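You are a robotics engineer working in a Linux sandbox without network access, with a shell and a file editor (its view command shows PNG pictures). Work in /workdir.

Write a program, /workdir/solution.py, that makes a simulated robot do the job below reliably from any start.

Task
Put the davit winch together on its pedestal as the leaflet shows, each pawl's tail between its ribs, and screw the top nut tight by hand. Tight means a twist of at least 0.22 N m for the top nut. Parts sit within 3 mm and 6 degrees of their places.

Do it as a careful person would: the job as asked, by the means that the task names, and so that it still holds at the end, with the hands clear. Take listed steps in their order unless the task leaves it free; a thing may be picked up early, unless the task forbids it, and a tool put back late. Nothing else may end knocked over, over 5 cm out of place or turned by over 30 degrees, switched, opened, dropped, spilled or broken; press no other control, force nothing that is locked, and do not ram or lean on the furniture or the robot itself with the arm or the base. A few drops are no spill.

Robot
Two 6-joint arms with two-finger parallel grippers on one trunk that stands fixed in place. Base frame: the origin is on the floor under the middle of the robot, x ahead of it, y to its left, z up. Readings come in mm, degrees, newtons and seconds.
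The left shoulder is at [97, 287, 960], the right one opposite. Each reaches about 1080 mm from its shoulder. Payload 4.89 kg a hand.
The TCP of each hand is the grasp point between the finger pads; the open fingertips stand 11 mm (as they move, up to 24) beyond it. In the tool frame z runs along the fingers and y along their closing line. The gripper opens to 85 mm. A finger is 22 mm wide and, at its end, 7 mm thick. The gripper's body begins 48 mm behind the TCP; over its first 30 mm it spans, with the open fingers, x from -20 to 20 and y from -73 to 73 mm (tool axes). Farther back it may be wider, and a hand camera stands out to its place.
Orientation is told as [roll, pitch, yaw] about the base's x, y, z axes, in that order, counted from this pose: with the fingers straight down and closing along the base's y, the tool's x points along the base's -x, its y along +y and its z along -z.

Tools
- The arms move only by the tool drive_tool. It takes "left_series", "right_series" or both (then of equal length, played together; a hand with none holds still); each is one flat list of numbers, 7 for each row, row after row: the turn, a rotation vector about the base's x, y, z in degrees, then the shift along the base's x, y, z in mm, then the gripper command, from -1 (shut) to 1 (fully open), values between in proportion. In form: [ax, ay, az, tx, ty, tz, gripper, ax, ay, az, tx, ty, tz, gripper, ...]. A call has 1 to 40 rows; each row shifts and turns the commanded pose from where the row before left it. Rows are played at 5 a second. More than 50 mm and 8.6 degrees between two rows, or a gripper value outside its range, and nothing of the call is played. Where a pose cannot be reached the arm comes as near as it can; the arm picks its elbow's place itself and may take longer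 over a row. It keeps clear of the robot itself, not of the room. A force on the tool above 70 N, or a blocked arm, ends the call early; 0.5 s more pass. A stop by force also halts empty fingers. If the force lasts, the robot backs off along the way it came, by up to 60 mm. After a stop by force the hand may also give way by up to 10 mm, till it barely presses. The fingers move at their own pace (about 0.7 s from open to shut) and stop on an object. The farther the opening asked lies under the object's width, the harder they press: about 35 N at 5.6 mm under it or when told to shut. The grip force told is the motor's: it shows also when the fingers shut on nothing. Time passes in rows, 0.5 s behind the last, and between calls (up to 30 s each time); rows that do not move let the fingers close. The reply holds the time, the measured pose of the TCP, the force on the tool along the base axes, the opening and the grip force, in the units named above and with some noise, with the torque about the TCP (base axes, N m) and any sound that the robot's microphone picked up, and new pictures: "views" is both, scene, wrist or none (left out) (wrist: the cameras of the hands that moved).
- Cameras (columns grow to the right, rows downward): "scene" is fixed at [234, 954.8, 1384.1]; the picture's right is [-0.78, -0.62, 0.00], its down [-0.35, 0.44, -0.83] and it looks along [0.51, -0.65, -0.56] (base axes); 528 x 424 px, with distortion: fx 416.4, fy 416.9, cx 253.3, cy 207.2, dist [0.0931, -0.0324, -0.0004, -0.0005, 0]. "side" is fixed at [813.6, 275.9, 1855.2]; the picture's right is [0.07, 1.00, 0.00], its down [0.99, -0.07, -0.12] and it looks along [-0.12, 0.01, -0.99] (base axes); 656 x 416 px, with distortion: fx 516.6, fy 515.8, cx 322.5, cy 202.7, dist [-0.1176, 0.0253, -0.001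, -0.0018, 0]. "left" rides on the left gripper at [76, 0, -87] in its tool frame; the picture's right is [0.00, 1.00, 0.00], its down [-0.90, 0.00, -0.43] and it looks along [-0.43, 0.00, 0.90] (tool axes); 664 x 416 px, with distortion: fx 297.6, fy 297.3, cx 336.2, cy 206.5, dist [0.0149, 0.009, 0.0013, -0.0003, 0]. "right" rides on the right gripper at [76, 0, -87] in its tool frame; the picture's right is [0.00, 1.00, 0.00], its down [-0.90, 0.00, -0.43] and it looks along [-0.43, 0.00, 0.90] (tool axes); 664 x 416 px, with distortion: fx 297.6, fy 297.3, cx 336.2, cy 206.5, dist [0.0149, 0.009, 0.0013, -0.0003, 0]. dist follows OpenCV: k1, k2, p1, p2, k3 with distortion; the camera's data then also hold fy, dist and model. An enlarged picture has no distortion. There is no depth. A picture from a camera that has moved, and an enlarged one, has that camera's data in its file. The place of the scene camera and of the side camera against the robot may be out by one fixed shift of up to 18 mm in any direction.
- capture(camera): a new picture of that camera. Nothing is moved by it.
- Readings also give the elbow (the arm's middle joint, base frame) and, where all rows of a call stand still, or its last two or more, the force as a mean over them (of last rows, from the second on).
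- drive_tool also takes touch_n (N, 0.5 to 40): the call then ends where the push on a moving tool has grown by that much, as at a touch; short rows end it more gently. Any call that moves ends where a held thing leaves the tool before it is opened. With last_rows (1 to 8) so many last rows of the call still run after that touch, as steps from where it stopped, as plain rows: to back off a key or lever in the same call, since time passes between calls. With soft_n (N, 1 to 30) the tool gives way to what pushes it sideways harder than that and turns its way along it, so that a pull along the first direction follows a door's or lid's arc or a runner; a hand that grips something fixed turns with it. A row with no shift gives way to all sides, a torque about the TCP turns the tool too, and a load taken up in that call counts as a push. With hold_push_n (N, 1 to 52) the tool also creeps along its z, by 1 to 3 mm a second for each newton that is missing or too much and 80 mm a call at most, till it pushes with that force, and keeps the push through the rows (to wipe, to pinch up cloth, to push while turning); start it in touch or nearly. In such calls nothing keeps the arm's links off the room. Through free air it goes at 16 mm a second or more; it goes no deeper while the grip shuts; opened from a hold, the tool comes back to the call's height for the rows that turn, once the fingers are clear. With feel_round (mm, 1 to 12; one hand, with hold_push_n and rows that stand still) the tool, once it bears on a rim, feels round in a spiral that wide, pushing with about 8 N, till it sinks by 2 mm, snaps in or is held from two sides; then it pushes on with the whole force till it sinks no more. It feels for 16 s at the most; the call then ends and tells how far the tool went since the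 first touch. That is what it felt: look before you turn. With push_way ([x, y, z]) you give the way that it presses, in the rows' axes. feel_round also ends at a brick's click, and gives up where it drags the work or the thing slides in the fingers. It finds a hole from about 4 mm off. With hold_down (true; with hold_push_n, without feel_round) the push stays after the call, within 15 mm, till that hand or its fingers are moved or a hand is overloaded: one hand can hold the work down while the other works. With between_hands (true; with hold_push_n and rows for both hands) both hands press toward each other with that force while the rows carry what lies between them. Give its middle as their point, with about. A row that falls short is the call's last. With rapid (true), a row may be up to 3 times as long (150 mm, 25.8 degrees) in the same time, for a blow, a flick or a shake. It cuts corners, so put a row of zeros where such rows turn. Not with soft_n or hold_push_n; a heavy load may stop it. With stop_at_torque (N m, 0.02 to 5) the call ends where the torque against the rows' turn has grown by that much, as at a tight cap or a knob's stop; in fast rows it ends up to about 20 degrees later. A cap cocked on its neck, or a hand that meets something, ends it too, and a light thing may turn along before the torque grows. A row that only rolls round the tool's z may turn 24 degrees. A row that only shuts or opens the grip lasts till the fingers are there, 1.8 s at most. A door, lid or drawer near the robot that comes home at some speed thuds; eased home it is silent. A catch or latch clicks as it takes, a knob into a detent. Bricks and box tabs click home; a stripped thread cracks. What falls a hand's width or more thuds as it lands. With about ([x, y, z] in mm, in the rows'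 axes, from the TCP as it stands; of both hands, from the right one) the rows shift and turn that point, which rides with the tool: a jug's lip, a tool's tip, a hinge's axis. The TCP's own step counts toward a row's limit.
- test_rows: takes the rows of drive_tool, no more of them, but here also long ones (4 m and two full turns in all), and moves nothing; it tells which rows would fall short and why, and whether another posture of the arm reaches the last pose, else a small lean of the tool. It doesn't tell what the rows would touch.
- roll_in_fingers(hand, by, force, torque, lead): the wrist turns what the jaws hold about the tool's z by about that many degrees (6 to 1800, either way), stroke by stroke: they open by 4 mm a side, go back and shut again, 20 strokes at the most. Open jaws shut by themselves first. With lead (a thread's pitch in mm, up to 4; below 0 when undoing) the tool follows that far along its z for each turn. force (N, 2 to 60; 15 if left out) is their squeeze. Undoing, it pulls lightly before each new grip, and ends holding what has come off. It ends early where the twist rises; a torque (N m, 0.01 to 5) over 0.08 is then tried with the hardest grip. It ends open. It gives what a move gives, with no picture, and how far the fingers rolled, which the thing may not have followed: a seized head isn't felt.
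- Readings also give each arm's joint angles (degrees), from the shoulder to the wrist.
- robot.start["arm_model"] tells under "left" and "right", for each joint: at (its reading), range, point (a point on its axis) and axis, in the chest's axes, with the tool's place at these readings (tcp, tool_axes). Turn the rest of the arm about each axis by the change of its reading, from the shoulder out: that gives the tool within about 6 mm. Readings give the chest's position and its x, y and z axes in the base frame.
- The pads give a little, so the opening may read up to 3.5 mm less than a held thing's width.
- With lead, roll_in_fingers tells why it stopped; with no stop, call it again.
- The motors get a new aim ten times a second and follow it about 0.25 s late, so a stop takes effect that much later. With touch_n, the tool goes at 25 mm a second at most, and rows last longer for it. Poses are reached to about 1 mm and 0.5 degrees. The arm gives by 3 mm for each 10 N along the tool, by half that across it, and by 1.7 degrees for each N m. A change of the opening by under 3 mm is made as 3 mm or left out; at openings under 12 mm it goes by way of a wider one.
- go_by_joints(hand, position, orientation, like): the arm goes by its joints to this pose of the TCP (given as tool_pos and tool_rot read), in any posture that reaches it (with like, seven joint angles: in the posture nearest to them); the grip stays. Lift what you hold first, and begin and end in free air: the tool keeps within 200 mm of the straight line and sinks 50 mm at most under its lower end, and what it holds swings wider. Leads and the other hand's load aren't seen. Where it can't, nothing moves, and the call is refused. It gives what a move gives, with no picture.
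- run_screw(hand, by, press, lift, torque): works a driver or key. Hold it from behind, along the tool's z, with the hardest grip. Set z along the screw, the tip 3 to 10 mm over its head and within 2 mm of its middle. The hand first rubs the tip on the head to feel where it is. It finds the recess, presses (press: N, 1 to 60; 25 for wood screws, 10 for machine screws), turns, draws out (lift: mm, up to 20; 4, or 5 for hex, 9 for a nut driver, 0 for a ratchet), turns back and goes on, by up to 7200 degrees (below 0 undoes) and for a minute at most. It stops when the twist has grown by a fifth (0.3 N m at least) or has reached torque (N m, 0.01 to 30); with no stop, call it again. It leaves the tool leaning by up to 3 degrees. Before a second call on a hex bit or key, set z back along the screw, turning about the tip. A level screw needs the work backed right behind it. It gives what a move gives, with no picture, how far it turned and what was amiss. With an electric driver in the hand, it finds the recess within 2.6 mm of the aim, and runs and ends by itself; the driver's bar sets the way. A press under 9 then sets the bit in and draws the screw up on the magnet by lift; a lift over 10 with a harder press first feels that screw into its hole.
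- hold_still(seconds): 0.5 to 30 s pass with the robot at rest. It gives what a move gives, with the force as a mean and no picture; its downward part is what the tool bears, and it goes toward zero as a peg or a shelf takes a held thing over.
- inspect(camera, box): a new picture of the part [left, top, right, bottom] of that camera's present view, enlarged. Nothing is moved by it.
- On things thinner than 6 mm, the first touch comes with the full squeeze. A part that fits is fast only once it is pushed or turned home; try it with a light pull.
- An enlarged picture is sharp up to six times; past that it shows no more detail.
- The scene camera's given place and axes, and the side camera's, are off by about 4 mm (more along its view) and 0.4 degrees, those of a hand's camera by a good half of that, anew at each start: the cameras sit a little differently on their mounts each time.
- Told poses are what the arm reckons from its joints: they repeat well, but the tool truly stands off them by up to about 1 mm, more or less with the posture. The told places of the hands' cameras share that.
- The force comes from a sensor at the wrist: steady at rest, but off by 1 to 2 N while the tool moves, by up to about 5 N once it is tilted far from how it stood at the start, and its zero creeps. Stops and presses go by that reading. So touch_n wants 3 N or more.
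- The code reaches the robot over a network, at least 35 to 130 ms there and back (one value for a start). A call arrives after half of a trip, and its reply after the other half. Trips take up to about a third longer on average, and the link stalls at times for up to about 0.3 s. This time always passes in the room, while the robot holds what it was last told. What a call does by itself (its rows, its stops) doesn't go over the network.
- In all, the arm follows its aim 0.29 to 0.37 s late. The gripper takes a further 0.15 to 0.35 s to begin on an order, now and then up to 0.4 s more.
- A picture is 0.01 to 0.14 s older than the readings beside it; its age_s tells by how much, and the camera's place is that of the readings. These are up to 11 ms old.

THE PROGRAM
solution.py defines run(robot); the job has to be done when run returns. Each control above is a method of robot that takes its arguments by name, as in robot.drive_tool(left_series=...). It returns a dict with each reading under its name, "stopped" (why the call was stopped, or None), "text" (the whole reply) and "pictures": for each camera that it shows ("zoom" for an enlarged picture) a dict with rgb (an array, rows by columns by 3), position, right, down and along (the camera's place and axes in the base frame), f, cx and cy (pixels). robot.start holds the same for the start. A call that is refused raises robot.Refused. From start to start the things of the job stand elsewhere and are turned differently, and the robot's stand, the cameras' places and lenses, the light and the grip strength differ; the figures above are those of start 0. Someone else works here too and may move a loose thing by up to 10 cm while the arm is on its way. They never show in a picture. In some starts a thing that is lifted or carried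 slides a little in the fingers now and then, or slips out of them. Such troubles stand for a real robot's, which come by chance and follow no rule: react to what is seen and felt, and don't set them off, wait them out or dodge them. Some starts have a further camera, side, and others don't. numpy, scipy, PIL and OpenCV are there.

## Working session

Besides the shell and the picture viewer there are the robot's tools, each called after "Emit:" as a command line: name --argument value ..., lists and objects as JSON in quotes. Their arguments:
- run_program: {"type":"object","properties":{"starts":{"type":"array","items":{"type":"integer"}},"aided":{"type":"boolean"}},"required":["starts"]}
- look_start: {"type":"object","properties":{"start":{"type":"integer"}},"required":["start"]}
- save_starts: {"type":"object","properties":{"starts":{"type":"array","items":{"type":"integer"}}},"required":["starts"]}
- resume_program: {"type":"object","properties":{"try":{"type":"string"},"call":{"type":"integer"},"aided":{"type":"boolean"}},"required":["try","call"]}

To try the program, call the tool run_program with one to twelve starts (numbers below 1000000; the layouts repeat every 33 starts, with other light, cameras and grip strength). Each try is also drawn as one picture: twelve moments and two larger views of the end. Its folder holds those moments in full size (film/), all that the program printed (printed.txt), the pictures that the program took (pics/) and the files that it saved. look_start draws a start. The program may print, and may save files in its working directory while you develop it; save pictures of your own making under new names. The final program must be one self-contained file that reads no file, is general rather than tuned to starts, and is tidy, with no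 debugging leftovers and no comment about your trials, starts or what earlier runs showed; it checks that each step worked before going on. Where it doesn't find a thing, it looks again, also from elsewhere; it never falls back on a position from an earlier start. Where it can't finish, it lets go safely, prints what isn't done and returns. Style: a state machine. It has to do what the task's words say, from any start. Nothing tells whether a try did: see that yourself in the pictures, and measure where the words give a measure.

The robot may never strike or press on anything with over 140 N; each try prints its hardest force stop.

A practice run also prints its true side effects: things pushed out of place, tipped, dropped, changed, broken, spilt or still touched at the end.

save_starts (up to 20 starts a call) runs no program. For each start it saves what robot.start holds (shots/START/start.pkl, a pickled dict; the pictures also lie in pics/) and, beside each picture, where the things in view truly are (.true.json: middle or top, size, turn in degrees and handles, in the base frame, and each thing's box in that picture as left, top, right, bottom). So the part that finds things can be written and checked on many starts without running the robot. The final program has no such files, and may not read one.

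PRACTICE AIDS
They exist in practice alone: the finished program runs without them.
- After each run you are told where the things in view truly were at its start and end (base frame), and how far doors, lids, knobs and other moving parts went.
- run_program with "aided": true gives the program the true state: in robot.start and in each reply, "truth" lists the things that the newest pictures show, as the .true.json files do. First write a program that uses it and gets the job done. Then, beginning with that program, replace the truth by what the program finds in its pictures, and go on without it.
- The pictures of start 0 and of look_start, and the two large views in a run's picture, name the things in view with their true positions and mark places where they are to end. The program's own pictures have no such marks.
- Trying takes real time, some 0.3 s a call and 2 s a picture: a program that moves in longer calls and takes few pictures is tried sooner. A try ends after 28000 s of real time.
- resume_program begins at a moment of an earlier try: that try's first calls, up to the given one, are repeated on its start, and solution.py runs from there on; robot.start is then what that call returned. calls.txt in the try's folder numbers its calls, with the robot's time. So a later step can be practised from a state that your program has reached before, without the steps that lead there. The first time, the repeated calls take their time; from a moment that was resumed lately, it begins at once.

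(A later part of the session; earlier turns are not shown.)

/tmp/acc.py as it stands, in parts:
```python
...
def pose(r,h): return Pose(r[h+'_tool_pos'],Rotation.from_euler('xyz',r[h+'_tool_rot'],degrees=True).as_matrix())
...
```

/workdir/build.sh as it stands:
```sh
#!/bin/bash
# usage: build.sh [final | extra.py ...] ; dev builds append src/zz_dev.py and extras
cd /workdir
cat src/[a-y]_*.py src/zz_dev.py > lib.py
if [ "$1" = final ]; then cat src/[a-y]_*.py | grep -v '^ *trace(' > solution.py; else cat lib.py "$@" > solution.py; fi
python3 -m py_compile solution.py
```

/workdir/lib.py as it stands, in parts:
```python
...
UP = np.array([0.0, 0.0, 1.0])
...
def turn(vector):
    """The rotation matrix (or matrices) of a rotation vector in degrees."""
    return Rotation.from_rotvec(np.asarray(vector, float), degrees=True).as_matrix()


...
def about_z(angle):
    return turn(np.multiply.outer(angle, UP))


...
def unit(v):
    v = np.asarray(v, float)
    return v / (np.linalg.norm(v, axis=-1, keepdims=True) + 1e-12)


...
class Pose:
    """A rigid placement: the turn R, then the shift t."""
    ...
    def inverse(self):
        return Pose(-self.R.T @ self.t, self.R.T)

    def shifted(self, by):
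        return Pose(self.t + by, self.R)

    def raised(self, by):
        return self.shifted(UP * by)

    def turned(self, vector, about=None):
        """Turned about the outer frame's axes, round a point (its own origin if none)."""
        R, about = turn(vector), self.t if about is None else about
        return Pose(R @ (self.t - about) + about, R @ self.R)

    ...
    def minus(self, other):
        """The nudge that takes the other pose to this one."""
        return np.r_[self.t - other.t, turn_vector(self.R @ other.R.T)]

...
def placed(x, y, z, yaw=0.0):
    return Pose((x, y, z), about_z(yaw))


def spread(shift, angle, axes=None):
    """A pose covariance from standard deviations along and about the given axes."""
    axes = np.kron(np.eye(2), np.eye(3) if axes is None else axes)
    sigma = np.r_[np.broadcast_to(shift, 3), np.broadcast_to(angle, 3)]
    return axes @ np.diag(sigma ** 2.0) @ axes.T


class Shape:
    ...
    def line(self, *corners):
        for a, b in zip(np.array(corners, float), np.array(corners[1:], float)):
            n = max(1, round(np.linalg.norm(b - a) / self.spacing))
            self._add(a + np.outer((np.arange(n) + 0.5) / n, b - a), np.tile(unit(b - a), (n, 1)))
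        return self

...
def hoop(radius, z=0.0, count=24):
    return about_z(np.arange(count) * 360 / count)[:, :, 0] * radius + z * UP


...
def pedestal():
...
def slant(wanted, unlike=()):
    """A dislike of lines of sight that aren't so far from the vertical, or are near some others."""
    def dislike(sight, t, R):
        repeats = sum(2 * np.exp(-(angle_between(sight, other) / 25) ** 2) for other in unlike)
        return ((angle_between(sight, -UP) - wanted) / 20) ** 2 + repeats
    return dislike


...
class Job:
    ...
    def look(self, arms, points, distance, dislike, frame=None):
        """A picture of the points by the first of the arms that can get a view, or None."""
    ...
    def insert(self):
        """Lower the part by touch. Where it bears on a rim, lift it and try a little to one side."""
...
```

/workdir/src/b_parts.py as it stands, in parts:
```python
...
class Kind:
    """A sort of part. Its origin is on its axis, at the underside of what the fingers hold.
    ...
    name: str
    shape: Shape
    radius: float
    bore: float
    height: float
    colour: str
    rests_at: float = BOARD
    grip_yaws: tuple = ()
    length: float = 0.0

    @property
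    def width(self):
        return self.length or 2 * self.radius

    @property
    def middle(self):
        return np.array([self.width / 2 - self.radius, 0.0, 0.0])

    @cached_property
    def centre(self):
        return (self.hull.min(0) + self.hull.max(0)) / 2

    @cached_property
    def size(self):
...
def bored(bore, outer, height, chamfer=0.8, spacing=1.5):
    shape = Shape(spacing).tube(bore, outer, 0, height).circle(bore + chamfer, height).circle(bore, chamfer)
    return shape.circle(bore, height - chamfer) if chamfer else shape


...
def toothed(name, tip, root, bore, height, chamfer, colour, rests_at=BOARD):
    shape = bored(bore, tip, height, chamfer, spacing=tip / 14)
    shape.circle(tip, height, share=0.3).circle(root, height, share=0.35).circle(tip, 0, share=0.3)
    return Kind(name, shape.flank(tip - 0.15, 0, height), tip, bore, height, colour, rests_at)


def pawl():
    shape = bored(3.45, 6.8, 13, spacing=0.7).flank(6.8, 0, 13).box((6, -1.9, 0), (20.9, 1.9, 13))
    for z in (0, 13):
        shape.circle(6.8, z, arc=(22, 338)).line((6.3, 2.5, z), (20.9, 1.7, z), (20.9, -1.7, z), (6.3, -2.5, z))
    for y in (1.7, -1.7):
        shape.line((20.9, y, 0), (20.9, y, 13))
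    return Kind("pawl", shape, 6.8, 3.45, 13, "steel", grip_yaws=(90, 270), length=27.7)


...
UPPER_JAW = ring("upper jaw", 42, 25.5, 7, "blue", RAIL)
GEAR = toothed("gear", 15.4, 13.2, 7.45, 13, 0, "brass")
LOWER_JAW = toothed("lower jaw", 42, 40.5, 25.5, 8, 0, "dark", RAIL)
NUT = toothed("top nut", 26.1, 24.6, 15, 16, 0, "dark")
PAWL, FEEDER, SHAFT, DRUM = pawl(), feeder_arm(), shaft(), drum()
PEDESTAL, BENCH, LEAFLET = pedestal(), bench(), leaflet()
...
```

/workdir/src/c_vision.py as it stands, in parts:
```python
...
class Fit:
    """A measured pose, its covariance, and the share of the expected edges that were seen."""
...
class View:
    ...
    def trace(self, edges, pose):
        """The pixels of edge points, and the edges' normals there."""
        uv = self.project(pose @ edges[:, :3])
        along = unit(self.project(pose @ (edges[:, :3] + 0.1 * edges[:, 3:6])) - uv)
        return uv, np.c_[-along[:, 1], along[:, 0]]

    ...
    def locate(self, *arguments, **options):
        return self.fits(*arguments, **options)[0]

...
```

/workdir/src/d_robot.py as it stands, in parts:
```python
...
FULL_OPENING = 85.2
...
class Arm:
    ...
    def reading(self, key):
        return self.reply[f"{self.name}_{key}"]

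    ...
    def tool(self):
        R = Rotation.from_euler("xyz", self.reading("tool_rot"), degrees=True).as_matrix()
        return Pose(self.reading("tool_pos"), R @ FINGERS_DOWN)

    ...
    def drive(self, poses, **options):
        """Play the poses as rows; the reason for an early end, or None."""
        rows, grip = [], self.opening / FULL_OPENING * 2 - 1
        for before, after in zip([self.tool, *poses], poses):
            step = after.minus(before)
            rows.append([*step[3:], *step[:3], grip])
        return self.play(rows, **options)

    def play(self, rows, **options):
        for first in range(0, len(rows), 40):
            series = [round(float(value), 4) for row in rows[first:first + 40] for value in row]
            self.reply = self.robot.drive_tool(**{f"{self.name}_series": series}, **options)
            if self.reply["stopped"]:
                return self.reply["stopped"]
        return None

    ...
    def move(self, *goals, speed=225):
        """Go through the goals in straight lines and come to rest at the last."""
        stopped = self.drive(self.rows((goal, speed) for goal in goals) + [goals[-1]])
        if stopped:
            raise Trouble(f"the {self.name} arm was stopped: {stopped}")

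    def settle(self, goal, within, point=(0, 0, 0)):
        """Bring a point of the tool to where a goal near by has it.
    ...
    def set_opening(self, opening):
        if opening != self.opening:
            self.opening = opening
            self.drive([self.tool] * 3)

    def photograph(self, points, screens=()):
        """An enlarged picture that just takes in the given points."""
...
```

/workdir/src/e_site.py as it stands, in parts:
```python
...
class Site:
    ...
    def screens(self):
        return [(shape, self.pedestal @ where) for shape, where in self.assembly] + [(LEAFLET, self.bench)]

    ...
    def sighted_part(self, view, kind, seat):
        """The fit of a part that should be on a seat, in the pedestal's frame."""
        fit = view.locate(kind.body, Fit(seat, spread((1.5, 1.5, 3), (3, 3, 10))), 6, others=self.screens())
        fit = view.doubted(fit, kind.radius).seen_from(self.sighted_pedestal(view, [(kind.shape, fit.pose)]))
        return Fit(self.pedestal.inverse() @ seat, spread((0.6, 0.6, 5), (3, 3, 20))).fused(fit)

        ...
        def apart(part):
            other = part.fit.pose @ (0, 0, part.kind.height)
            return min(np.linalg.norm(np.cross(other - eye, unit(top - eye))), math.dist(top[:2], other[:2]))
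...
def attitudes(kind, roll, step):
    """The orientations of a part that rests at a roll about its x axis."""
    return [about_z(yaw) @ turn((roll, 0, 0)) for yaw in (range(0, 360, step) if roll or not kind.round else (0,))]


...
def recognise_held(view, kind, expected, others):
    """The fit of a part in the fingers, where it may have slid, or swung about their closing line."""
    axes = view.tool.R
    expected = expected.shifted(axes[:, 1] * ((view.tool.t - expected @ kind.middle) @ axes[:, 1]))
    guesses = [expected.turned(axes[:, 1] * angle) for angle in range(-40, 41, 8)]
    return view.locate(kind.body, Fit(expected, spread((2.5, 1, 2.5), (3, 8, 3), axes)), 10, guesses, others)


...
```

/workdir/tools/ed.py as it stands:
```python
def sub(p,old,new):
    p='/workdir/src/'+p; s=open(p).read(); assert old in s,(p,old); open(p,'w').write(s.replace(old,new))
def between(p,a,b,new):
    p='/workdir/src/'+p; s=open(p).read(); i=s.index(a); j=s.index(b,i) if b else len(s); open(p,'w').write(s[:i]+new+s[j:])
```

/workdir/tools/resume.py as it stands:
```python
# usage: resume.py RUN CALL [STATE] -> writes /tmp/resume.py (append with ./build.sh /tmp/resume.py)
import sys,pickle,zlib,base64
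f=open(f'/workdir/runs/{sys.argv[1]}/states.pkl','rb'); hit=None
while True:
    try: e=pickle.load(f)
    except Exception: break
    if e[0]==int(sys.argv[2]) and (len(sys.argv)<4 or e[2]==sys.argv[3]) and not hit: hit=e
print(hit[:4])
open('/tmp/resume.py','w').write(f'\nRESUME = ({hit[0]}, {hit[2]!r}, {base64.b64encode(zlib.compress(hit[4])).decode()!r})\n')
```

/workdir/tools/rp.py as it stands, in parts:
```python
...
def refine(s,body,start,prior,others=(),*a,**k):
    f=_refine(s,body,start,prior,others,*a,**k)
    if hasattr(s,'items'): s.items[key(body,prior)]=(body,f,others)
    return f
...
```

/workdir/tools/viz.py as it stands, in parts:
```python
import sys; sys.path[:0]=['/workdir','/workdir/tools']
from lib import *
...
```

View /workdir/v/leaf.png

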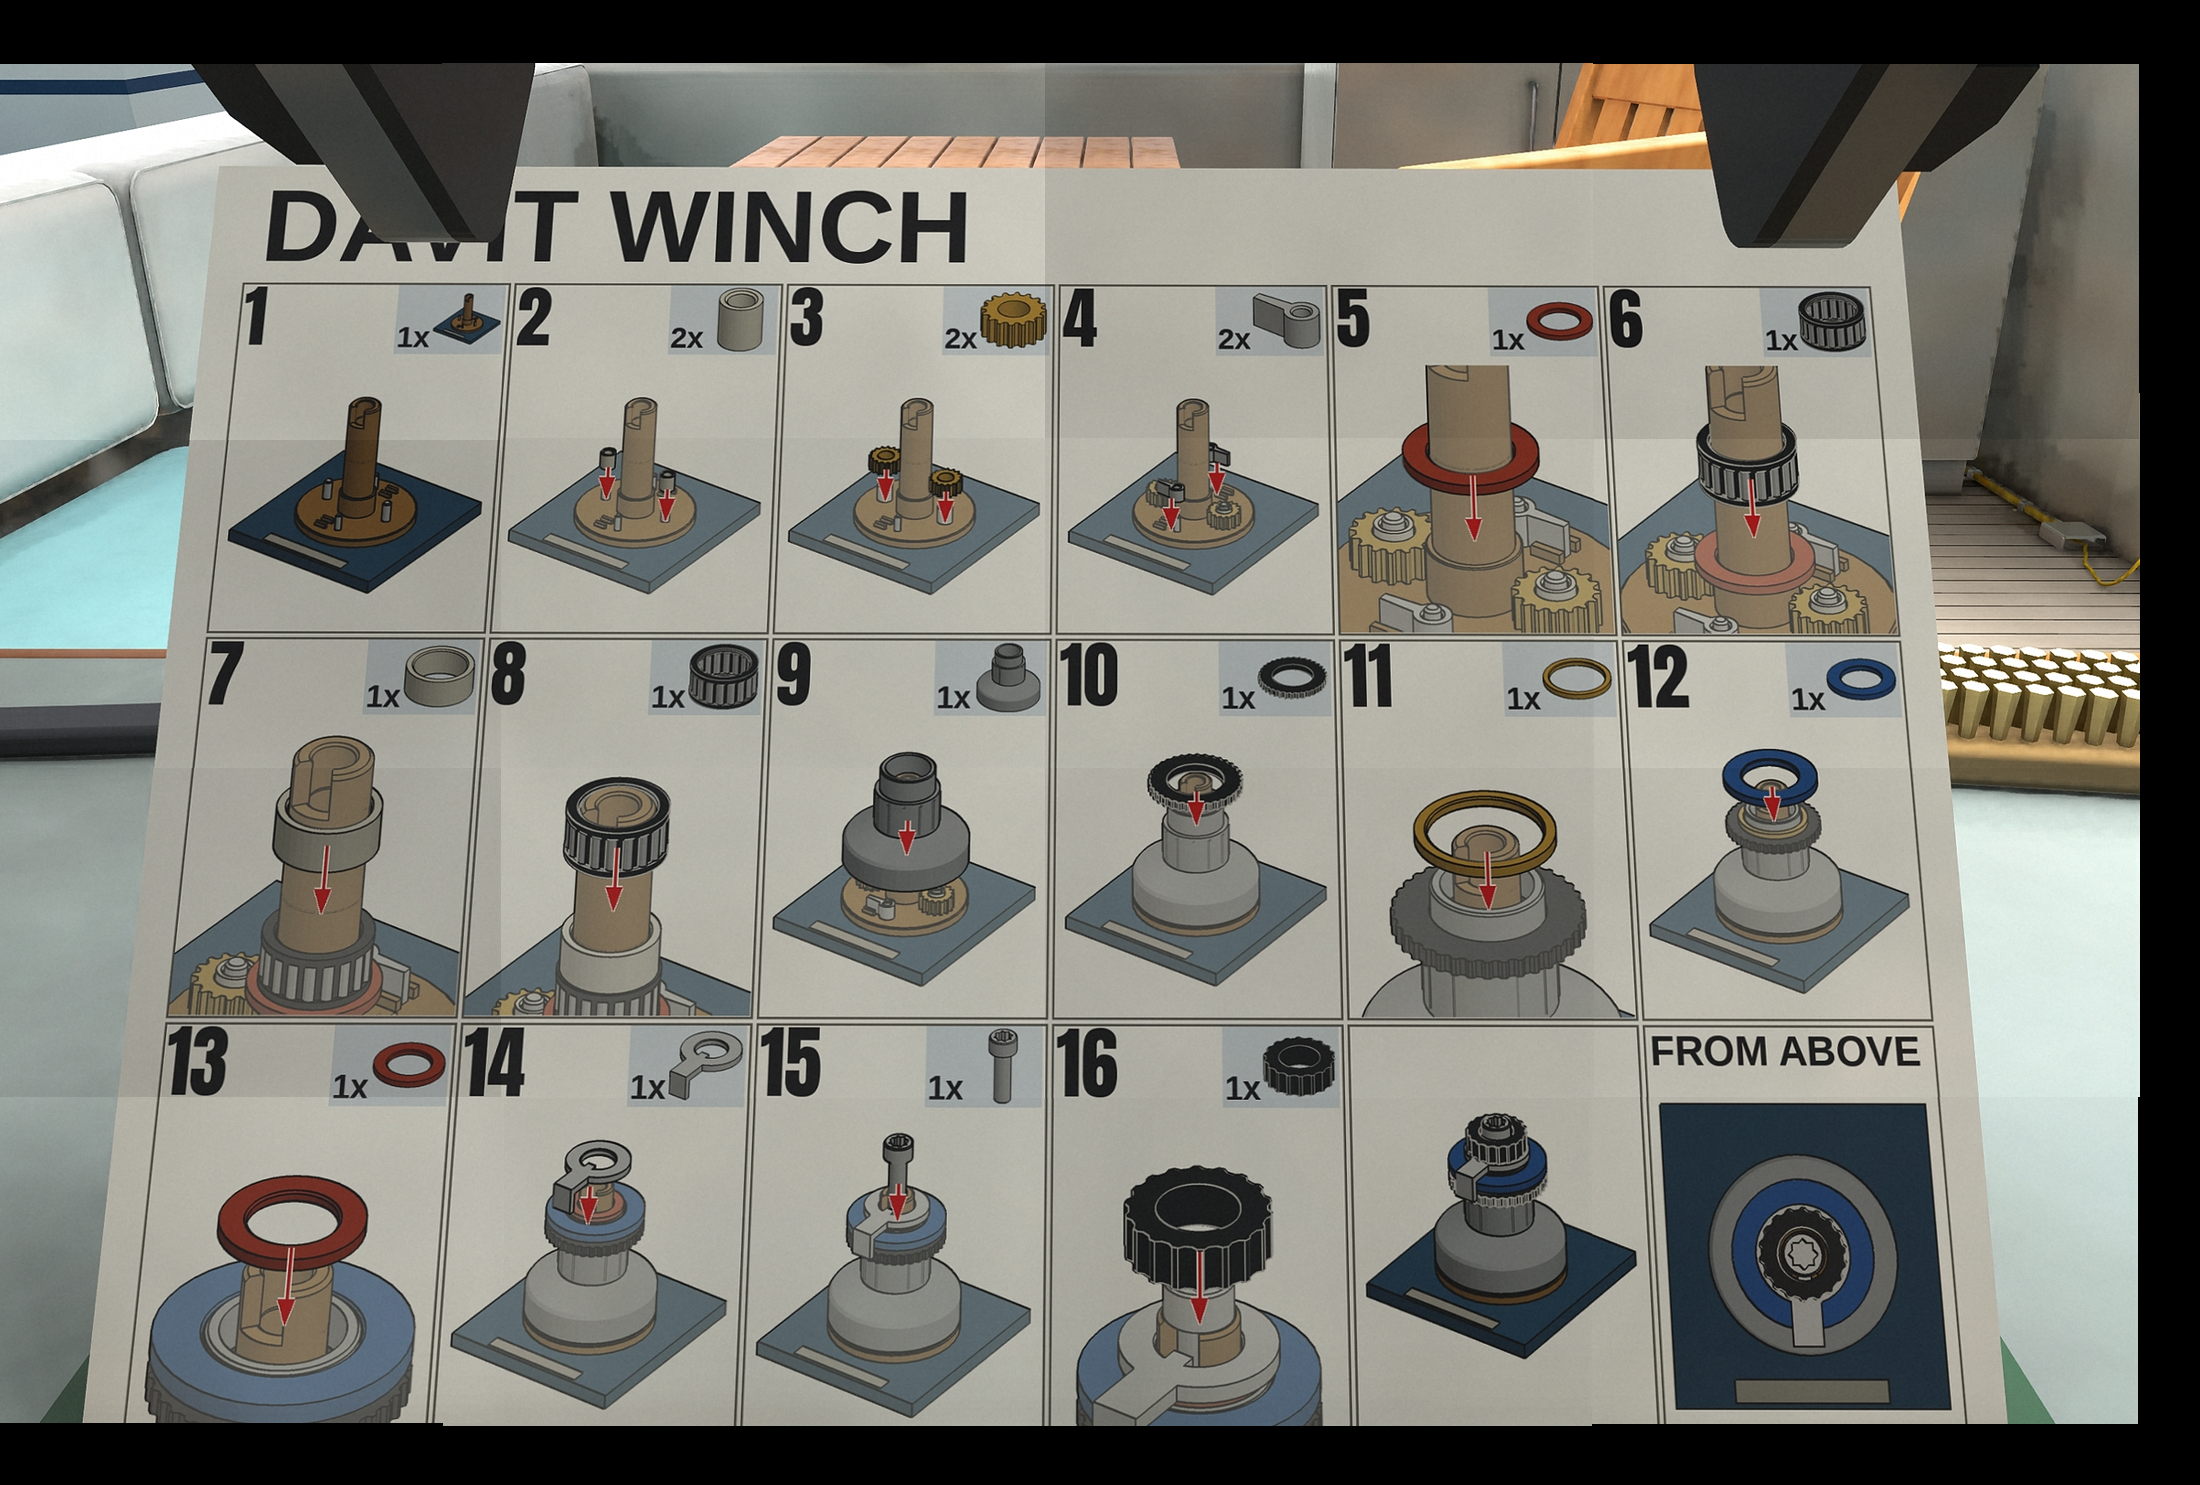

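View /workdir/v/rp.png

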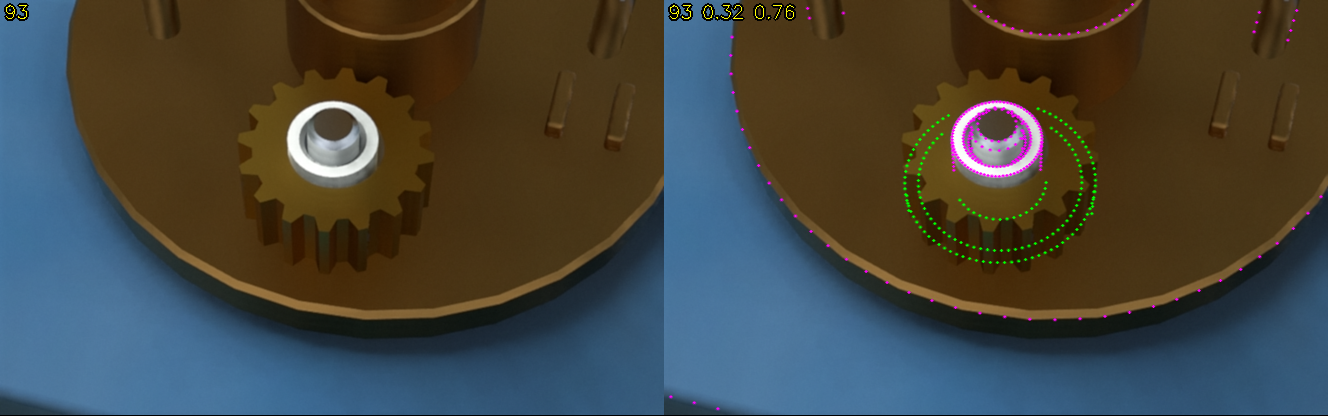

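```bash
cd /workdir; cat > /tmp/e.py <<'EOF'
import sys; sys.path.insert(0,'/workdir/tools')
from ed import *
sub('b_parts.py','''    length: float = 0.0

''','''    length: float = 0.0
    teeth: int = 0

    def phases(self, pose):
        """A pose at the turns about the axis that its teeth tell apart."""
        return [pose @ placed(0, 0, 0, 60 / self.teeth * k) for k in range(-3, 3)] if self.teeth else [pose]

''')
sub('b_parts.py','''def pawl():''','''def gear():
    shape = bored(7.45, 15.4, 13, chamfer=0, spacing=0.7)
    tooth = ((13.2, -6.9), (15.4, -3.3), (15.4, 3.3), (13.2, 6.9), (13.2, 15.6))
    for start in np.arange(16) * 22.5:
        corners = np.array([about_z(start + angle)[:, 0] * radius for radius, angle in tooth])
        shape.line(*corners + 13 * UP).line(*corners[1:3])
    return Kind("gear", shape, 15.4, 7.45, 13, "brass", teeth=16)


def pawl():''')
sub('b_parts.py','''GEAR = toothed("gear", 15.4, 13.2, 7.45, 13, 0, "brass")
''','')
sub('b_parts.py','PAWL, FEEDER, SHAFT, DRUM = pawl(),','GEAR, PAWL, FEEDER, SHAFT, DRUM = gear(), pawl(),')
sub('e_site.py','''    return [about_z(yaw) @ turn((roll, 0, 0)) for yaw in (range(0, 360, step) if roll or not kind.round else (0,))]''',
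'''    if kind.round and not roll:
        return [pose.R for pose in kind.phases(Pose())]
    return [about_z(yaw) @ turn((roll, 0, 0)) for yaw in range(0, 360, step)]''')
sub('e_site.py','''    guesses = [expected.turned(axes[:, 1] * angle) for angle in range(-40, 41, 8)]''',
'''    guesses = [pose.turned(axes[:, 1] * angle) for pose in kind.phases(expected) for angle in range(-40, 41, 8)]''')
sub('e_site.py','''        fit = view.locate(kind.body, Fit(seat, spread((1.5, 1.5, 3), (3, 3, 10))), 6, others=self.screens())
''','''        prior, screens = Fit(seat, spread((1.5, 1.5, 3), (3, 3, 10))), self.screens()
        fits = [view.refine(kind.body, pose, prior, screens) for pose in kind.phases(seat)]
        fit = max(fits + view.fits(kind.body, prior, 6, kind.phases(seat), screens), key=lambda fit: fit.support)
''')
EOF
python3 /tmp/e.py; ./build.sh; cd tools; for s in 0 1 2 3 4; do c=$(grep -m1 "VERIFY gear" ../runs/017_start$s/trace.txt | sed 's/\[\([0-9]*\)\].*/\1/'); i=$(grep -m1 "INSPECT gear" ../runs/017_start$s/trace.txt | sed 's/\[\([0-9]*\)\].*/\1/'); echo start $s; python3 rp.py 017_start$s $i 7 2 | grep -v "miss\|width"; cp ../v/rp.png ../v/g$s.png; done; grep -n -A22 "ALIGN gear" ../runs/017_start5/trace.txt | head -40
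```

```text
start 0
75 CHOOSE
75 INSPECT
      ((0.84 [ 0.04 -0.4   1.08] 0.33) (0.84 [ 0.04 -0.4   1.08] 0.33) (0.84 [ 0.04 -0.4   1.08] 0.32))
77 APPROACH
      left lean 30.00 cost 1.31 drop 0.00
      ((0.84 0.83 1.47) (0.84 0.83 1.47) (0.84 0.83 1.47) (0.84 0.83 1.47) (0.45 0.10 1.83))
      at [ -49.99 -150.14   10.26] tilt 0.03
80 GRASP
      left lean 20.00 cost 1.28 drop 0.00
GRASP: the fingers met something on their way to the gear
82 RECOVER
82 CHOOSE
82 INSPECT
diverged 84 inspect
start 1
77 CHOOSE
77 INSPECT
      ((0.88 [ 0.84 -0.97  1.75] 0.26) (0.88 [ 0.84 -0.96  1.75] 0.26) (0.88 [ 0.84 -0.96  1.75] 0.26))
79 APPROACH
      left lean 20.00 cost 1.20 drop 2.00
      ((0.88 0.84 1.97) (0.88 0.84 1.98) (0.88 0.84 1.98) (0.88 0.84 1.98) (0.46 0.10 1.79))
      at [ -49.5  -150.4    10.62] tilt 0.14
82 GRASP
      left lean 20.00 cost 1.29 drop 0.00
85 ALIGN
      held 0.88 [ 0.37  0.04 -0.    0.12 -0.18  0.15] [0.05 0.08 0.18 0.2  0.23 0.12]
      pedestal 0.88 [-0.04 -0.32  0.92 -0.09 -0.08 -0.09]
      guide 0.95 [ 0.04 -0.03  0.15 -0.06 -0.08 -0.  ]
      seat [ 0.3  -0.02  0.87 -0.   -0.   -0.09]
88 INSERT
      short [-0.03 -0.22 18.9 ] [-0.13  0.58  1.1  -0.17  0.16 -0.04] (0.40 -0.10 0.60) stopped in row 14 (l
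99 RELEASE
start 2
76 CHOOSE
76 INSPECT
      ()
INSPECT: the gear isn't where it was
78 RECOVER
79 SEARCH
diverged 81 drive_tool
start 3
93 CHOOSE
93 INSPECT
      ((0.84 [-0.43  0.49  1.01] 0.23) (0.84 [-0.43  0.49  1.01] 0.23) (0.84 [-0.43  0.5   1.02] 0.22))
95 APPROACH
      left lean 20.00 cost 1.41 drop 0.00
      ((0.84 0.84 2.38) (0.84 0.84 2.38) (0.84 0.84 2.38) (0.84 0.84 2.38) (0.46 0.07 10.02) (0.46 0.06 9.55))
      at [ -50.37 -150.24   10.31] tilt 0.08
98 GRASP
      left lean 20.00 cost 1.09 drop 0.00
101 ALIGN
      held 0.81 [ 0.4   0.55 -0.5   0.07 -0.44  0.13] [0.05 0.09 0.2  0.22 0.25 0.13]
      pedestal 0.76 [-0.07  0.07  2.07 -0.02 -0.18  0.14]
      guide 0.90 [-0.01 -0.04  0.13 -0.31 -0.05 -0.  ]
      seat [-0.41  0.25  2.07 -0.    0.    0.14]
104 INSERT
INSERT: the left arm was stopped: stopped in row 14 (left hand): the force on the tool changed by as much as was asked; the commanded pose now lies on the row's line, as far along as the tool got
109 RECOVER
start 4
78 CHOOSE
78 INSPECT
      ((0.83 [0.11 0.8  2.76] 0.40) (0.82 [0.11 0.8  2.77] 0.40) (0.82 [0.11 0.8  2.77] 0.40))
81 APPROACH
      left lean 20.00 cost 1.27 drop 2.00
      ((0.83 0.80 1.89) (0.82 0.80 1.90) (0.82 0.80 1.90) (0.82 0.80 1.90) (0.47 0.10 7.44))
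      at [ -49.08 -149.55   11.67] tilt 0.21
84 GRASP
      left lean 20.00 cost 0.91 drop 2.00
GRASP: the fingers met something on their way to the gear
85 RECOVER
85 CHOOSE
85 INSPECT
diverged 87 inspect
74:[86] t221 ALIGN gear
75-      held 0.82 [ 0.9  -0.08 -0.98  0.06 -0.19  0.02] [0.04 0.08 0.2  0.2  0.22 3.  ]
76-      pedestal 0.85 [ 0.07  0.35  1.46  0.02 -0.04  0.02]
77-      guide 0.94 [ 0.03 -0.02  0.17 -0.1  -0.07 -0.  ]
78-      seat [ 0.35  0.61  1.46  0.   -0.    0.02]
79-[89] t231 INSERT gear
80-      short [ 0.28  0.31 19.6 ] [ 0.28  0.51 14.4  -0.38  0.11 -0.  ] (0.20 0.50 0.50) stopped in row 8 (ri
81-      short [ 0.38  0.01 17.8 ] [ 0.38  0.11 14.6  -0.38  0.11 -0.  ] (0.10 0.10 -0.10) stopped in row 7 (ri
82-      short [ 0.68  0.31 17.7 ] [ 0.58  0.11 14.4  -0.38  0.11 -0.  ] (-0.20 0.30 -0.50) stopped in row 7 (ri
83-      short [ 0.08  0.61 17.5 ] [ 0.08  0.71 14.4  -0.38  0.11 -0.  ] (-0.40 0.00 0.20) stopped in row 7 (ri
84-      short [-0.32  0.51 17.4 ] [-0.02  0.61 14.4  -0.38  0.11 -0.  ] (-0.10 0.10 0.70) stopped in row 7 (ri
85-      short [-0.52 -0.19 17.1 ] [-0.42 -0.09 13.8  -0.38  0.2  -0.04] (0.20 0.50 -0.50) stopped in row 8 (ri
86-      short [ 0.48 -0.09 16.4 ] [ 0.48 -0.19 13.5  -0.38  0.2  -0.04] (-0.10 0.00 -0.10) stopped in row 7 (ri
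87-!! INSERT: the gear didn't go home
88-[130] t291 RECOVER gear
89:[131] t293 ALIGN gear
90-      held 0.77 [-0.    0.02 -0.08  0.08 -0.08  0.03] [0.05 0.08 0.21 0.2  0.25 3.  ]
91-      pedestal 0.29 [ 0.06 -0.04  0.52  0.01  0.04  0.07]
92-!! ALIGN: the pedestal isn't where it was
93-[133] t295 RECOVER gear
94:[134] t297 ALIGN gear
95-      held 0.76 [-0.06  0.01  0.01 -0.14  0.02 -0.05] [0.05 0.08 0.21 0.21 0.26 3.  ]
96-      pedestal 0.31 [-0.32 -0.11  0.44 -0.01  0.05  0.01]
97-!! ALIGN: the pedestal isn't where it was
98-[136] t299 RECOVER gear
99:[137] t301 ALIGN gear
100-      held 0.77 [-0.19  0.03  0.14 -0.13 -0.12 -0.05] [0.05 0.09 0.21 0.21 0.27 3.  ]
101-      pedestal 0.31 [-0.21  0.25  0.64  0.01  0.09  0.1 ]
102-!! ALIGN: the pedestal isn't where it was
103-[139] t302 RECOVER gear
104:[140] t304 ALIGN gear
105-      held 0.77 [-0.11  0.    0.05 -0.12 -0.05 -0.04] [0.05 0.09 0.21 0.21 0.25 3.  ]
106-      pedestal 0.20 [-0.54  0.54 -0.02 -0.15 -0.14  0.09]
107-!! ALIGN: the pedestal isn't where it was
108-[142] t306 RECOVER gear
109:[143] t308 ALIGN gear
110-      held 0.73 [ 0.06  0.02 -0.16  0.09 -0.01  0.03] [0.05 0.09 0.23 0.21 0.26 3.  ]
111-      pedestal 0.19 [-0.42  0.36 -0.01 -0.05 -0.12  0.02]
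112-!! ALIGN: the pedestal isn't where it was
113-[145] t310 RECOVER gear
```

```bash
cd /workdir; grep -h "left \[\|right \[" runs/017_start*/trace.txt | head -14; grep -h -A3 "INSERT bush" runs/017_start*/trace.txt | grep short | cut -c1-110; python3 tools/resume.py 017_start5 89; cat >> /tmp/resume.py <<'EOF'
def EXPERIMENT(job, robot):
    step, grip = job.step, job.grip
    arm = grip.arm
    home = job.target @ grip.hold
    trace("tool z", arm.tool.R[:, 2], "gear in tool", grip.hold.inverse().t, "ped", job.site.pedestal.t, job.site.pedestal.yaw, home.t)
    arm.settle(home.raised(19.5).shifted((0.3, 0.4, 0)), 0.25)
    start = arm.tool
    z0 = start.t[2] - home.t[2]
    for h in (17.5, 16, 14.5, 13, 11.5, 10, 8.5, 7):
        arm.drive([arm.tool.raised(h - (arm.tool.t[2] - home.t[2]))] * 4)
        trace(h, arm.tool.minus(home), arm.reading("wrist_force"), arm.reading("moment"), arm.width, arm.reply["stopped"])
        if abs(arm.reading("wrist_force")[2]) > 22: break
    arm.photograph(job.target @ hoop(40, 20))
EOF
./build.sh /tmp/resume.py
```

```text
      left [ 74.72  -1.56 -87.1 ] [760.98 248.   725.03] -0.22
      right [ 75.72  -1.11 -90.43] [761.16 247.2  725.95] -0.40
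      left [ 74.61  -0.27 -84.35] [748.23 137.07 725.29] -2.14
      right [ 77.52   0.46 -88.99] [747.88 136.72 724.98] -2.16
      left [ 76.02   0.56 -86.42] [795.2  203.61 725.06] 8.33
      right [ 76.25  -0.64 -88.47] [795.13 203.48 725.46] 8.33
      left [ 73.88   2.07 -86.23] [799.71  50.09 726.15] -5.13
      right [ 79.96   0.34 -91.22] [799.58  51.03 725.06] -5.17
      right [ 77.     0.56 -90.25] [808.64  -6.66 723.86] -2.25
      left [ 73.94   2.02 -82.84] [809.14  -7.48 725.3 ] -2.23
      right [ 78.02  -0.29 -91.75] [ 778.28 -142.94  725.17] 2.43
      left [ 77.08  -0.04 -88.05] [ 778.39 -143.    724.77] 2.63
      short [ 0.16 -0.22 21.73] [-0.04  0.18  0.33  0.01 -0.02 -0.  ] (-0.30 -0.40 0.50) stopped in row 16 (l
      short [-0.01 -0.13 21.6 ] [ 0.39 -0.23  0.5   0.18  0.2   0.04] (-0.80 -0.70 0.50) stopped in row 15 (l
      short [ 0.35  0.31 22.05] [ 0.45  0.11  0.45 -0.07 -0.    0.03] (-0.50 0.30 3.90) None
      short [-0.25 -0.46 21.17] [ 0.05 -0.36  0.17  0.19  0.12 -0.1 ] (-0.30 0.10 3.10) None
      short [-0.12  0.28 22.41] [ 0.08  0.08  0.41  0.04  0.06 -0.  ] (1.70 -1.20 0.70) stopped in row 16 (l
      short [ 0.23  0.41 22.4 ] [ 0.03  0.21  0.1   0.12  0.18 -0.03] (1.00 1.00 1.10) stopped in row 16 (l
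      short [-0.34 -0.14 21.76] [-0.14 -0.04  0.86  0.1  -0.01  0.  ] (0.40 0.50 0.40) stopped in row 16 (l
      short [ 0.08  0.16 21.74] [-0.12 -0.24  0.74 -0.25  0.    0.  ] (-0.50 0.20 1.70) stopped in row 16 (l
      short [-0.08  0.43 22.04] [ 0.12  0.43  0.34  0.04  0.1  -0.03] (1.40 0.00 0.60) stopped in row 16 (l
      short [-0.19 -0.19 21.78] [ 0.11 -0.39  0.18 -0.02  0.31 -0.03] (-0.20 -0.10 1.40) stopped in row 16 (r
      short [ 0.33  0.41 21.74] [ 0.23  0.21  0.44 -0.13  0.12 -0.04] (0.30 -0.20 0.60) stopped in row 16 (r
      short [-0.22 -0.47 21.52] [ 0.48 -0.27  0.32  0.04  0.07 -0.  ] (-0.10 0.30 0.50) stopped in row 15 (r
(89, 89, 'INSERT', 2)
```

Emit:
resume_program --try "017_start5" --call 89

```text
start 5: the program ran to its end; ended at 249 s after 13 calls; force stops 0; side effects: winch gear1 is still touched; picture: runs/018_start5/film.png
truly, at the start (base frame, mm): winch pedestal middle [778.0, -143.0, 794.0], turned -87.0 degrees; gear bush middle [659.0, -267.0, 742.0], turned 81.0 degrees; winch gear middle [720.0, -295.0, 740.0], turned -90.0 degrees; winch pawl middle [660.0, -407.0, 740.0], turned -90.0 degrees; roller bearing middle [795.0, -300.0, 744.0], turned -90.0 degrees; thrust washer middle [873.0, -300.0, 743.0], turned -90.0 degrees; gear bush middle [660.0, -345.0, 742.0], turned -90.0 degrees; winch gear middle [720.0, -360.0, 740.0], turned -90.0 degrees; winch pawl middle [660.0, -477.0, 740.0], turned -90.0 degrees; roller bearing middle [795.0, -375.0, 744.0], turned -90.0 degrees; thrust washer middle [873.0, -380.0, 743.0], turned -90.0 degrees; bearing spacer middle [725.0, -427.0, 742.0], turned -90.0 degrees; winch drum middle [859.0, 213.0, 780.0], turned 38.0 degrees; lower jaw middle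 [851.0, 62.0, 745.0], turned -164.0 degrees; stripper ring middle [622.0, -18.0, 733.0], turned 29.0 degrees; upper jaw middle [700.0, 132.0, 744.0], turned -130.0 degrees
truly, at the end (base frame, mm): winch pedestal middle [778.0, -143.0, 794.0], turned -87.0 degrees; gear bush middle [777.0, -108.0, 755.0], turned 81.0 degrees; winch gear middle [720.0, -295.0, 740.0], turned -90.0 degrees; winch pawl middle [660.0, -407.0, 740.0], turned -90.0 degrees; roller bearing middle [795.0, -300.0, 744.0], turned -90.0 degrees; thrust washer middle [873.0, -300.0, 743.0], turned -90.0 degrees; gear bush middle [780.0, -177.0, 755.0], turned 81.0 degrees; winch gear middle [778.0, -108.0, 762.0], turned 117.0 degrees; winch pawl middle [660.0, -477.0, 740.0], turned -90.0 degrees; roller bearing middle [795.0, -375.0, 744.0], turned -90.0 degrees; thrust washer middle [873.0, -380.0, 743.0], turned -90.0 degrees; bearing spacer middle [725.0, -427.0, 742.0], turned -90.0 degrees; winch drum middle [859.0, 213.0, 780.0], turned 38.0 degrees; lower jaw middle [851.0, 62.0, 745.0], turned -164.0 degrees; stripper ring middle [622.0, -18.0, 733.0], turned 29.0 degrees; upper jaw middle [700.0, 132.0, 744.0], turned -130.0 degrees
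real time 28 cpu 1
```

```bash
cd /workdir; cat runs/018_start5/trace.txt; ls runs/018_start5/pics | tail -3
```

```text
      tool z [ 0.01 -0.35 -0.94] gear in tool [-8.28 -0.15 23.77] ped [ 778.28 -142.94  725.17] 2.43 [ 777.02 -107.91  773.8 ]
      17.50 [ 0.18  0.41 17.1  -0.38  0.2  -0.04] (0.10 0.60 -1.00) (-0.11 -0.02 0.00) 30.80 None
      16 [ 0.28  0.31 16.2  -0.38  0.2  -0.04] (-0.20 0.20 -1.00) (-0.05 -0.06 0.00) 30.80 None
      14.50 [ 0.28  0.41 15.1  -0.38  0.2  -0.04] (-0.30 0.30 -0.70) (-0.03 -0.07 0.01) 30.80 None
      13 [ 0.38  0.51 14.7  -0.38  0.11 -0.  ] (-0.60 -0.20 2.70) (-0.03 -0.04 0.01) 30.80 None
      11.50 [ 0.58  0.31 13.2  -0.48  0.1  -0.  ] (-1.30 -0.80 6.70) (-0.09 0.01 -0.01) 30.80 None
      10 [ 0.58  0.41 12.7  -0.48  0.1  -0.  ] (-2.60 -2.10 11.90) (-0.02 0.11 -0.03) 30.80 None
      8.50 [ 0.68  0.31 10.3  -0.47 -0.09 -0.03] (-1.20 -1.40 14.60) (-0.07 0.03 0.00) 30.80 None
      7 [ 0.48  0.11  9.1  -0.57 -0.09 -0.03] (-3.10 -2.50 19.20) (-0.08 0.04 0.00) 30.80 None
!! real time 28 cpu 1
130_zoom.json
130_zoom.png
```

```bash
cd /workdir; python3 tools/resume.py 017_start5 89; cat >> /tmp/resume.py <<'EOF'
def EXPERIMENT(job, robot):
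    step, grip = job.step, job.grip
    arm = grip.arm
    home = job.target @ grip.hold
    arm.settle(home.raised(19.5).shifted((-0.3, -0.4, 0)), 0.2)
    h = 17
    for k in range(14):
        arm.play([[0, 0, 0, 0, 0, -2.0, arm.opening / FULL_OPENING * 2 - 1]] + [[0] * 6 + [arm.opening / FULL_OPENING * 2 - 1]] * 3)
        trace(arm.tool.minus(home), arm.reading("wrist_force"), arm.reading("moment"), arm.width, arm.reply["stopped"])
        if abs(arm.reading("wrist_force")[2]) > 40: break
    arm.set_opening(37)
    arm.move(arm.tool.raised(30), speed=50)
    view = job.look([arm], job.target @ hoop(16, 14), 150, slant(55), job.target @ hoop(30, 8))
EOF
./build.sh /tmp/resume.py
```

```text
(89, 89, 'INSERT', 2)
```

Emit:
resume_program --try "017_start5" --call 89

```text
start 5: the program ran to its end; ended at 273 s after 28 calls; force stops 0; side effects: none; picture: runs/019_start5/film.png
truly, at the start (base frame, mm): winch pedestal middle [778.0, -143.0, 794.0], turned -87.0 degrees; gear bush middle [659.0, -267.0, 742.0], turned 81.0 degrees; winch gear middle [720.0, -295.0, 740.0], turned -90.0 degrees; winch pawl middle [660.0, -407.0, 740.0], turned -90.0 degrees; roller bearing middle [795.0, -300.0, 744.0], turned -90.0 degrees; thrust washer middle [873.0, -300.0, 743.0], turned -90.0 degrees; gear bush middle [660.0, -345.0, 742.0], turned -90.0 degrees; winch gear middle [720.0, -360.0, 740.0], turned -90.0 degrees; winch pawl middle [660.0, -477.0, 740.0], turned -90.0 degrees; roller bearing middle [795.0, -375.0, 744.0], turned -90.0 degrees; thrust washer middle [873.0, -380.0, 743.0], turned -90.0 degrees; bearing spacer middle [725.0, -427.0, 742.0], turned -90.0 degrees; winch drum middle [859.0, 213.0, 780.0], turned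 38.0 degrees; lower jaw middle [851.0, 62.0, 745.0], turned -164.0 degrees; stripper ring middle [622.0, -18.0, 733.0], turned 29.0 degrees; upper jaw middle [700.0, 132.0, 744.0], turned -130.0 degrees
truly, at the end (base frame, mm): winch pedestal middle [778.0, -143.0, 794.0], turned -87.0 degrees; gear bush middle [777.0, -108.0, 755.0], turned 81.0 degrees; winch gear middle [720.0, -295.0, 740.0], turned -90.0 degrees; winch pawl middle [660.0, -407.0, 740.0], turned -90.0 degrees; roller bearing middle [795.0, -300.0, 744.0], turned -90.0 degrees; thrust washer middle [873.0, -300.0, 743.0], turned -90.0 degrees; gear bush middle [780.0, -177.0, 755.0], turned 81.0 degrees; winch gear middle [777.0, -108.0, 754.0], turned 116.0 degrees; winch pawl middle [660.0, -477.0, 740.0], turned -90.0 degrees; roller bearing middle [795.0, -375.0, 744.0], turned -90.0 degrees; thrust washer middle [873.0, -380.0, 743.0], turned -90.0 degrees; bearing spacer middle [725.0, -427.0, 742.0], turned -90.0 degrees; winch drum middle [859.0, 213.0, 780.0], turned 38.0 degrees; lower jaw middle [851.0, 62.0, 745.0], turned -164.0 degrees; stripper ring middle [622.0, -18.0, 733.0], turned 29.0 degrees; upper jaw middle [700.0, 132.0, 744.0], turned -130.0 degrees
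real time 62 cpu 1
```

```bash
cd /workdir; cat runs/019_start5/trace.txt; ls runs/019_start5/pics | tail -3
```

```text
      [-0.12 -0.09 17.2  -0.38  0.2  -0.04] (-0.50 -0.50 -0.50) (0.08 -0.10 0.03) 30.80 None
      [-0.22 -0.29 14.9  -0.38  0.2  -0.04] (0.20 -0.20 -1.00) (0.01 -0.02 0.02) 30.80 None
      [-0.32 -0.09 12.8  -0.38  0.2  -0.04] (0.20 -0.40 -1.00) (0.04 -0.02 0.00) 30.80 None
      [-0.02 -0.19 11.   -0.38  0.2  -0.04] (0.00 0.40 -0.70) (-0.04 -0.04 0.02) 30.80 None
      [-0.32 -0.19  9.4  -0.38  0.2  -0.04] (0.30 0.60 -0.60) (-0.06 0.00 0.00) 30.80 None
      [-0.12 -0.29  7.2  -0.38  0.2  -0.04] (-0.20 0.00 -0.40) (0.03 -0.06 0.03) 30.80 None
      [-0.12 -0.19  4.8  -0.38  0.2  -0.04] (-0.70 -0.10 -0.40) (0.05 -0.12 0.04) 30.80 None
      [-0.02 -0.09  4.   -0.38  0.2  -0.04] (-0.60 -0.20 -0.80) (0.03 -0.11 0.02) 30.80 None
      [-0.12 -0.09  1.8  -0.38  0.2  -0.04] (-0.70 -0.20 -0.30) (0.04 -0.11 0.05) 30.80 None
      [-0.12  0.01  0.5  -0.38  0.2  -0.04] (-0.70 -0.80 2.20) (0.01 -0.11 0.04) 30.80 None
      [-0.42  0.01  0.5  -0.38  0.01  0.03] (0.50 -0.50 6.20) (0.02 -0.09 0.02) 30.80 None
      [-0.22  0.01  0.5  -0.38  0.11 -0.  ] (-3.30 -0.40 10.80) (-0.02 -0.04 0.02) 30.80 None
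      [-0.12  0.01  0.5  -0.38  0.11 -0.  ] (-3.80 -3.10 14.70) (0.01 0.04 0.02) 30.80 None
      [-0.22  0.01  0.5  -0.37 -0.08  0.07] (-2.70 -2.80 18.20) (0.06 -0.03 0.04) 30.80 None
!! real time 62 cpu 1
147_zoom.json
147_zoom.png
```

```bash
cd /workdir; python3 tools/resume.py 017_start5 89; cat >> /tmp/resume.py <<'EOF'
def EXPERIMENT(job, robot):
    step, grip = job.step, job.grip
    arm = grip.arm
    home = job.target @ grip.hold
    g = arm.opening / FULL_OPENING * 2 - 1
    def go(x, y, z, az=0):
        arm.play([[0, 0, az, x, y, z, g]] + [[0] * 6 + [g]] * 3)
        trace((x, y, z), arm.tool.minus(home), arm.reading("wrist_force"), arm.reading("moment"), arm.reply["stopped"])
        return arm.reading("wrist_force")[2]
    def look():
        view = arm.photograph(job.target @ hoop(30, 20))
    for off in ((-0.7, -0.7), (-1.1, -1.0), (0.3, -1.1), (-1.1, 0.3), (0.4, 0.5)):
        arm.settle(home.raised(19.5).shifted((*off, 0)), 0.2)
        trace("offset", off)
        go(0, 0, -4)
        go(0, 0, -2)
        f = go(0, 0, -2)
        if f > 2.5:
            break
        go(0, 0, 8)
    d = -unit(np.array(off) - (-0.3, -0.3)) * 1.1
    go(*d, 0)
    go(0, 0, -2)
    go(*d, 0)
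    go(*-d, 0)
    go(0, 0, -2)
    go(0, 0, 0, 4)
    go(0, 0, 0, -4)
    go(0, 0, -2)
    go(0, 0, 4)
    go(0, 0, 4)
    go(0, 0, 4)
    go(0, 0, 4)
EOF
./build.sh /tmp/resume.py
```

```text
(89, 89, 'INSERT', 2)
```

Emit:
resume_program --try "017_start5" --call 89

```text
start 5: the program ran to its end; ended at 317 s after 59 calls; force stops 0; side effects: winch gear1 is still touched; picture: runs/020_start5/film.png
truly, at the start (base frame, mm): winch pedestal middle [778.0, -143.0, 794.0], turned -87.0 degrees; gear bush middle [659.0, -267.0, 742.0], turned 81.0 degrees; winch gear middle [720.0, -295.0, 740.0], turned -90.0 degrees; winch pawl middle [660.0, -407.0, 740.0], turned -90.0 degrees; roller bearing middle [795.0, -300.0, 744.0], turned -90.0 degrees; thrust washer middle [873.0, -300.0, 743.0], turned -90.0 degrees; gear bush middle [660.0, -345.0, 742.0], turned -90.0 degrees; winch gear middle [720.0, -360.0, 740.0], turned -90.0 degrees; winch pawl middle [660.0, -477.0, 740.0], turned -90.0 degrees; roller bearing middle [795.0, -375.0, 744.0], turned -90.0 degrees; thrust washer middle [873.0, -380.0, 743.0], turned -90.0 degrees; bearing spacer middle [725.0, -427.0, 742.0], turned -90.0 degrees; winch drum middle [859.0, 213.0, 780.0], turned 38.0 degrees; lower jaw middle [851.0, 62.0, 745.0], turned -164.0 degrees; stripper ring middle [622.0, -18.0, 733.0], turned 29.0 degrees; upper jaw middle [700.0, 132.0, 744.0], turned -130.0 degrees
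truly, at the end (base frame, mm): winch pedestal middle [778.0, -143.0, 794.0], turned -87.0 degrees; gear bush middle [777.0, -109.0, 772.0], turned 81.0 degrees; winch gear middle [720.0, -295.0, 740.0], turned -90.0 degrees; winch pawl middle [660.0, -407.0, 740.0], turned -90.0 degrees; roller bearing middle [795.0, -300.0, 744.0], turned -90.0 degrees; thrust washer middle [873.0, -300.0, 743.0], turned -90.0 degrees; gear bush middle [780.0, -177.0, 755.0], turned 81.0 degrees; winch gear middle [777.0, -108.0, 782.0], turned 117.0 degrees; winch pawl middle [660.0, -477.0, 740.0], turned -90.0 degrees; roller bearing middle [795.0, -375.0, 744.0], turned -90.0 degrees; thrust washer middle [873.0, -380.0, 743.0], turned -90.0 degrees; bearing spacer middle [725.0, -427.0, 742.0], turned -90.0 degrees; winch drum middle [859.0, 213.0, 780.0], turned 38.0 degrees; lower jaw middle [851.0, 62.0, 745.0], turned -164.0 degrees; stripper ring middle [622.0, -18.0, 733.0], turned 29.0 degrees; upper jaw middle [700.0, 132.0, 744.0], turned -130.0 degrees
real time 202 cpu 1
```

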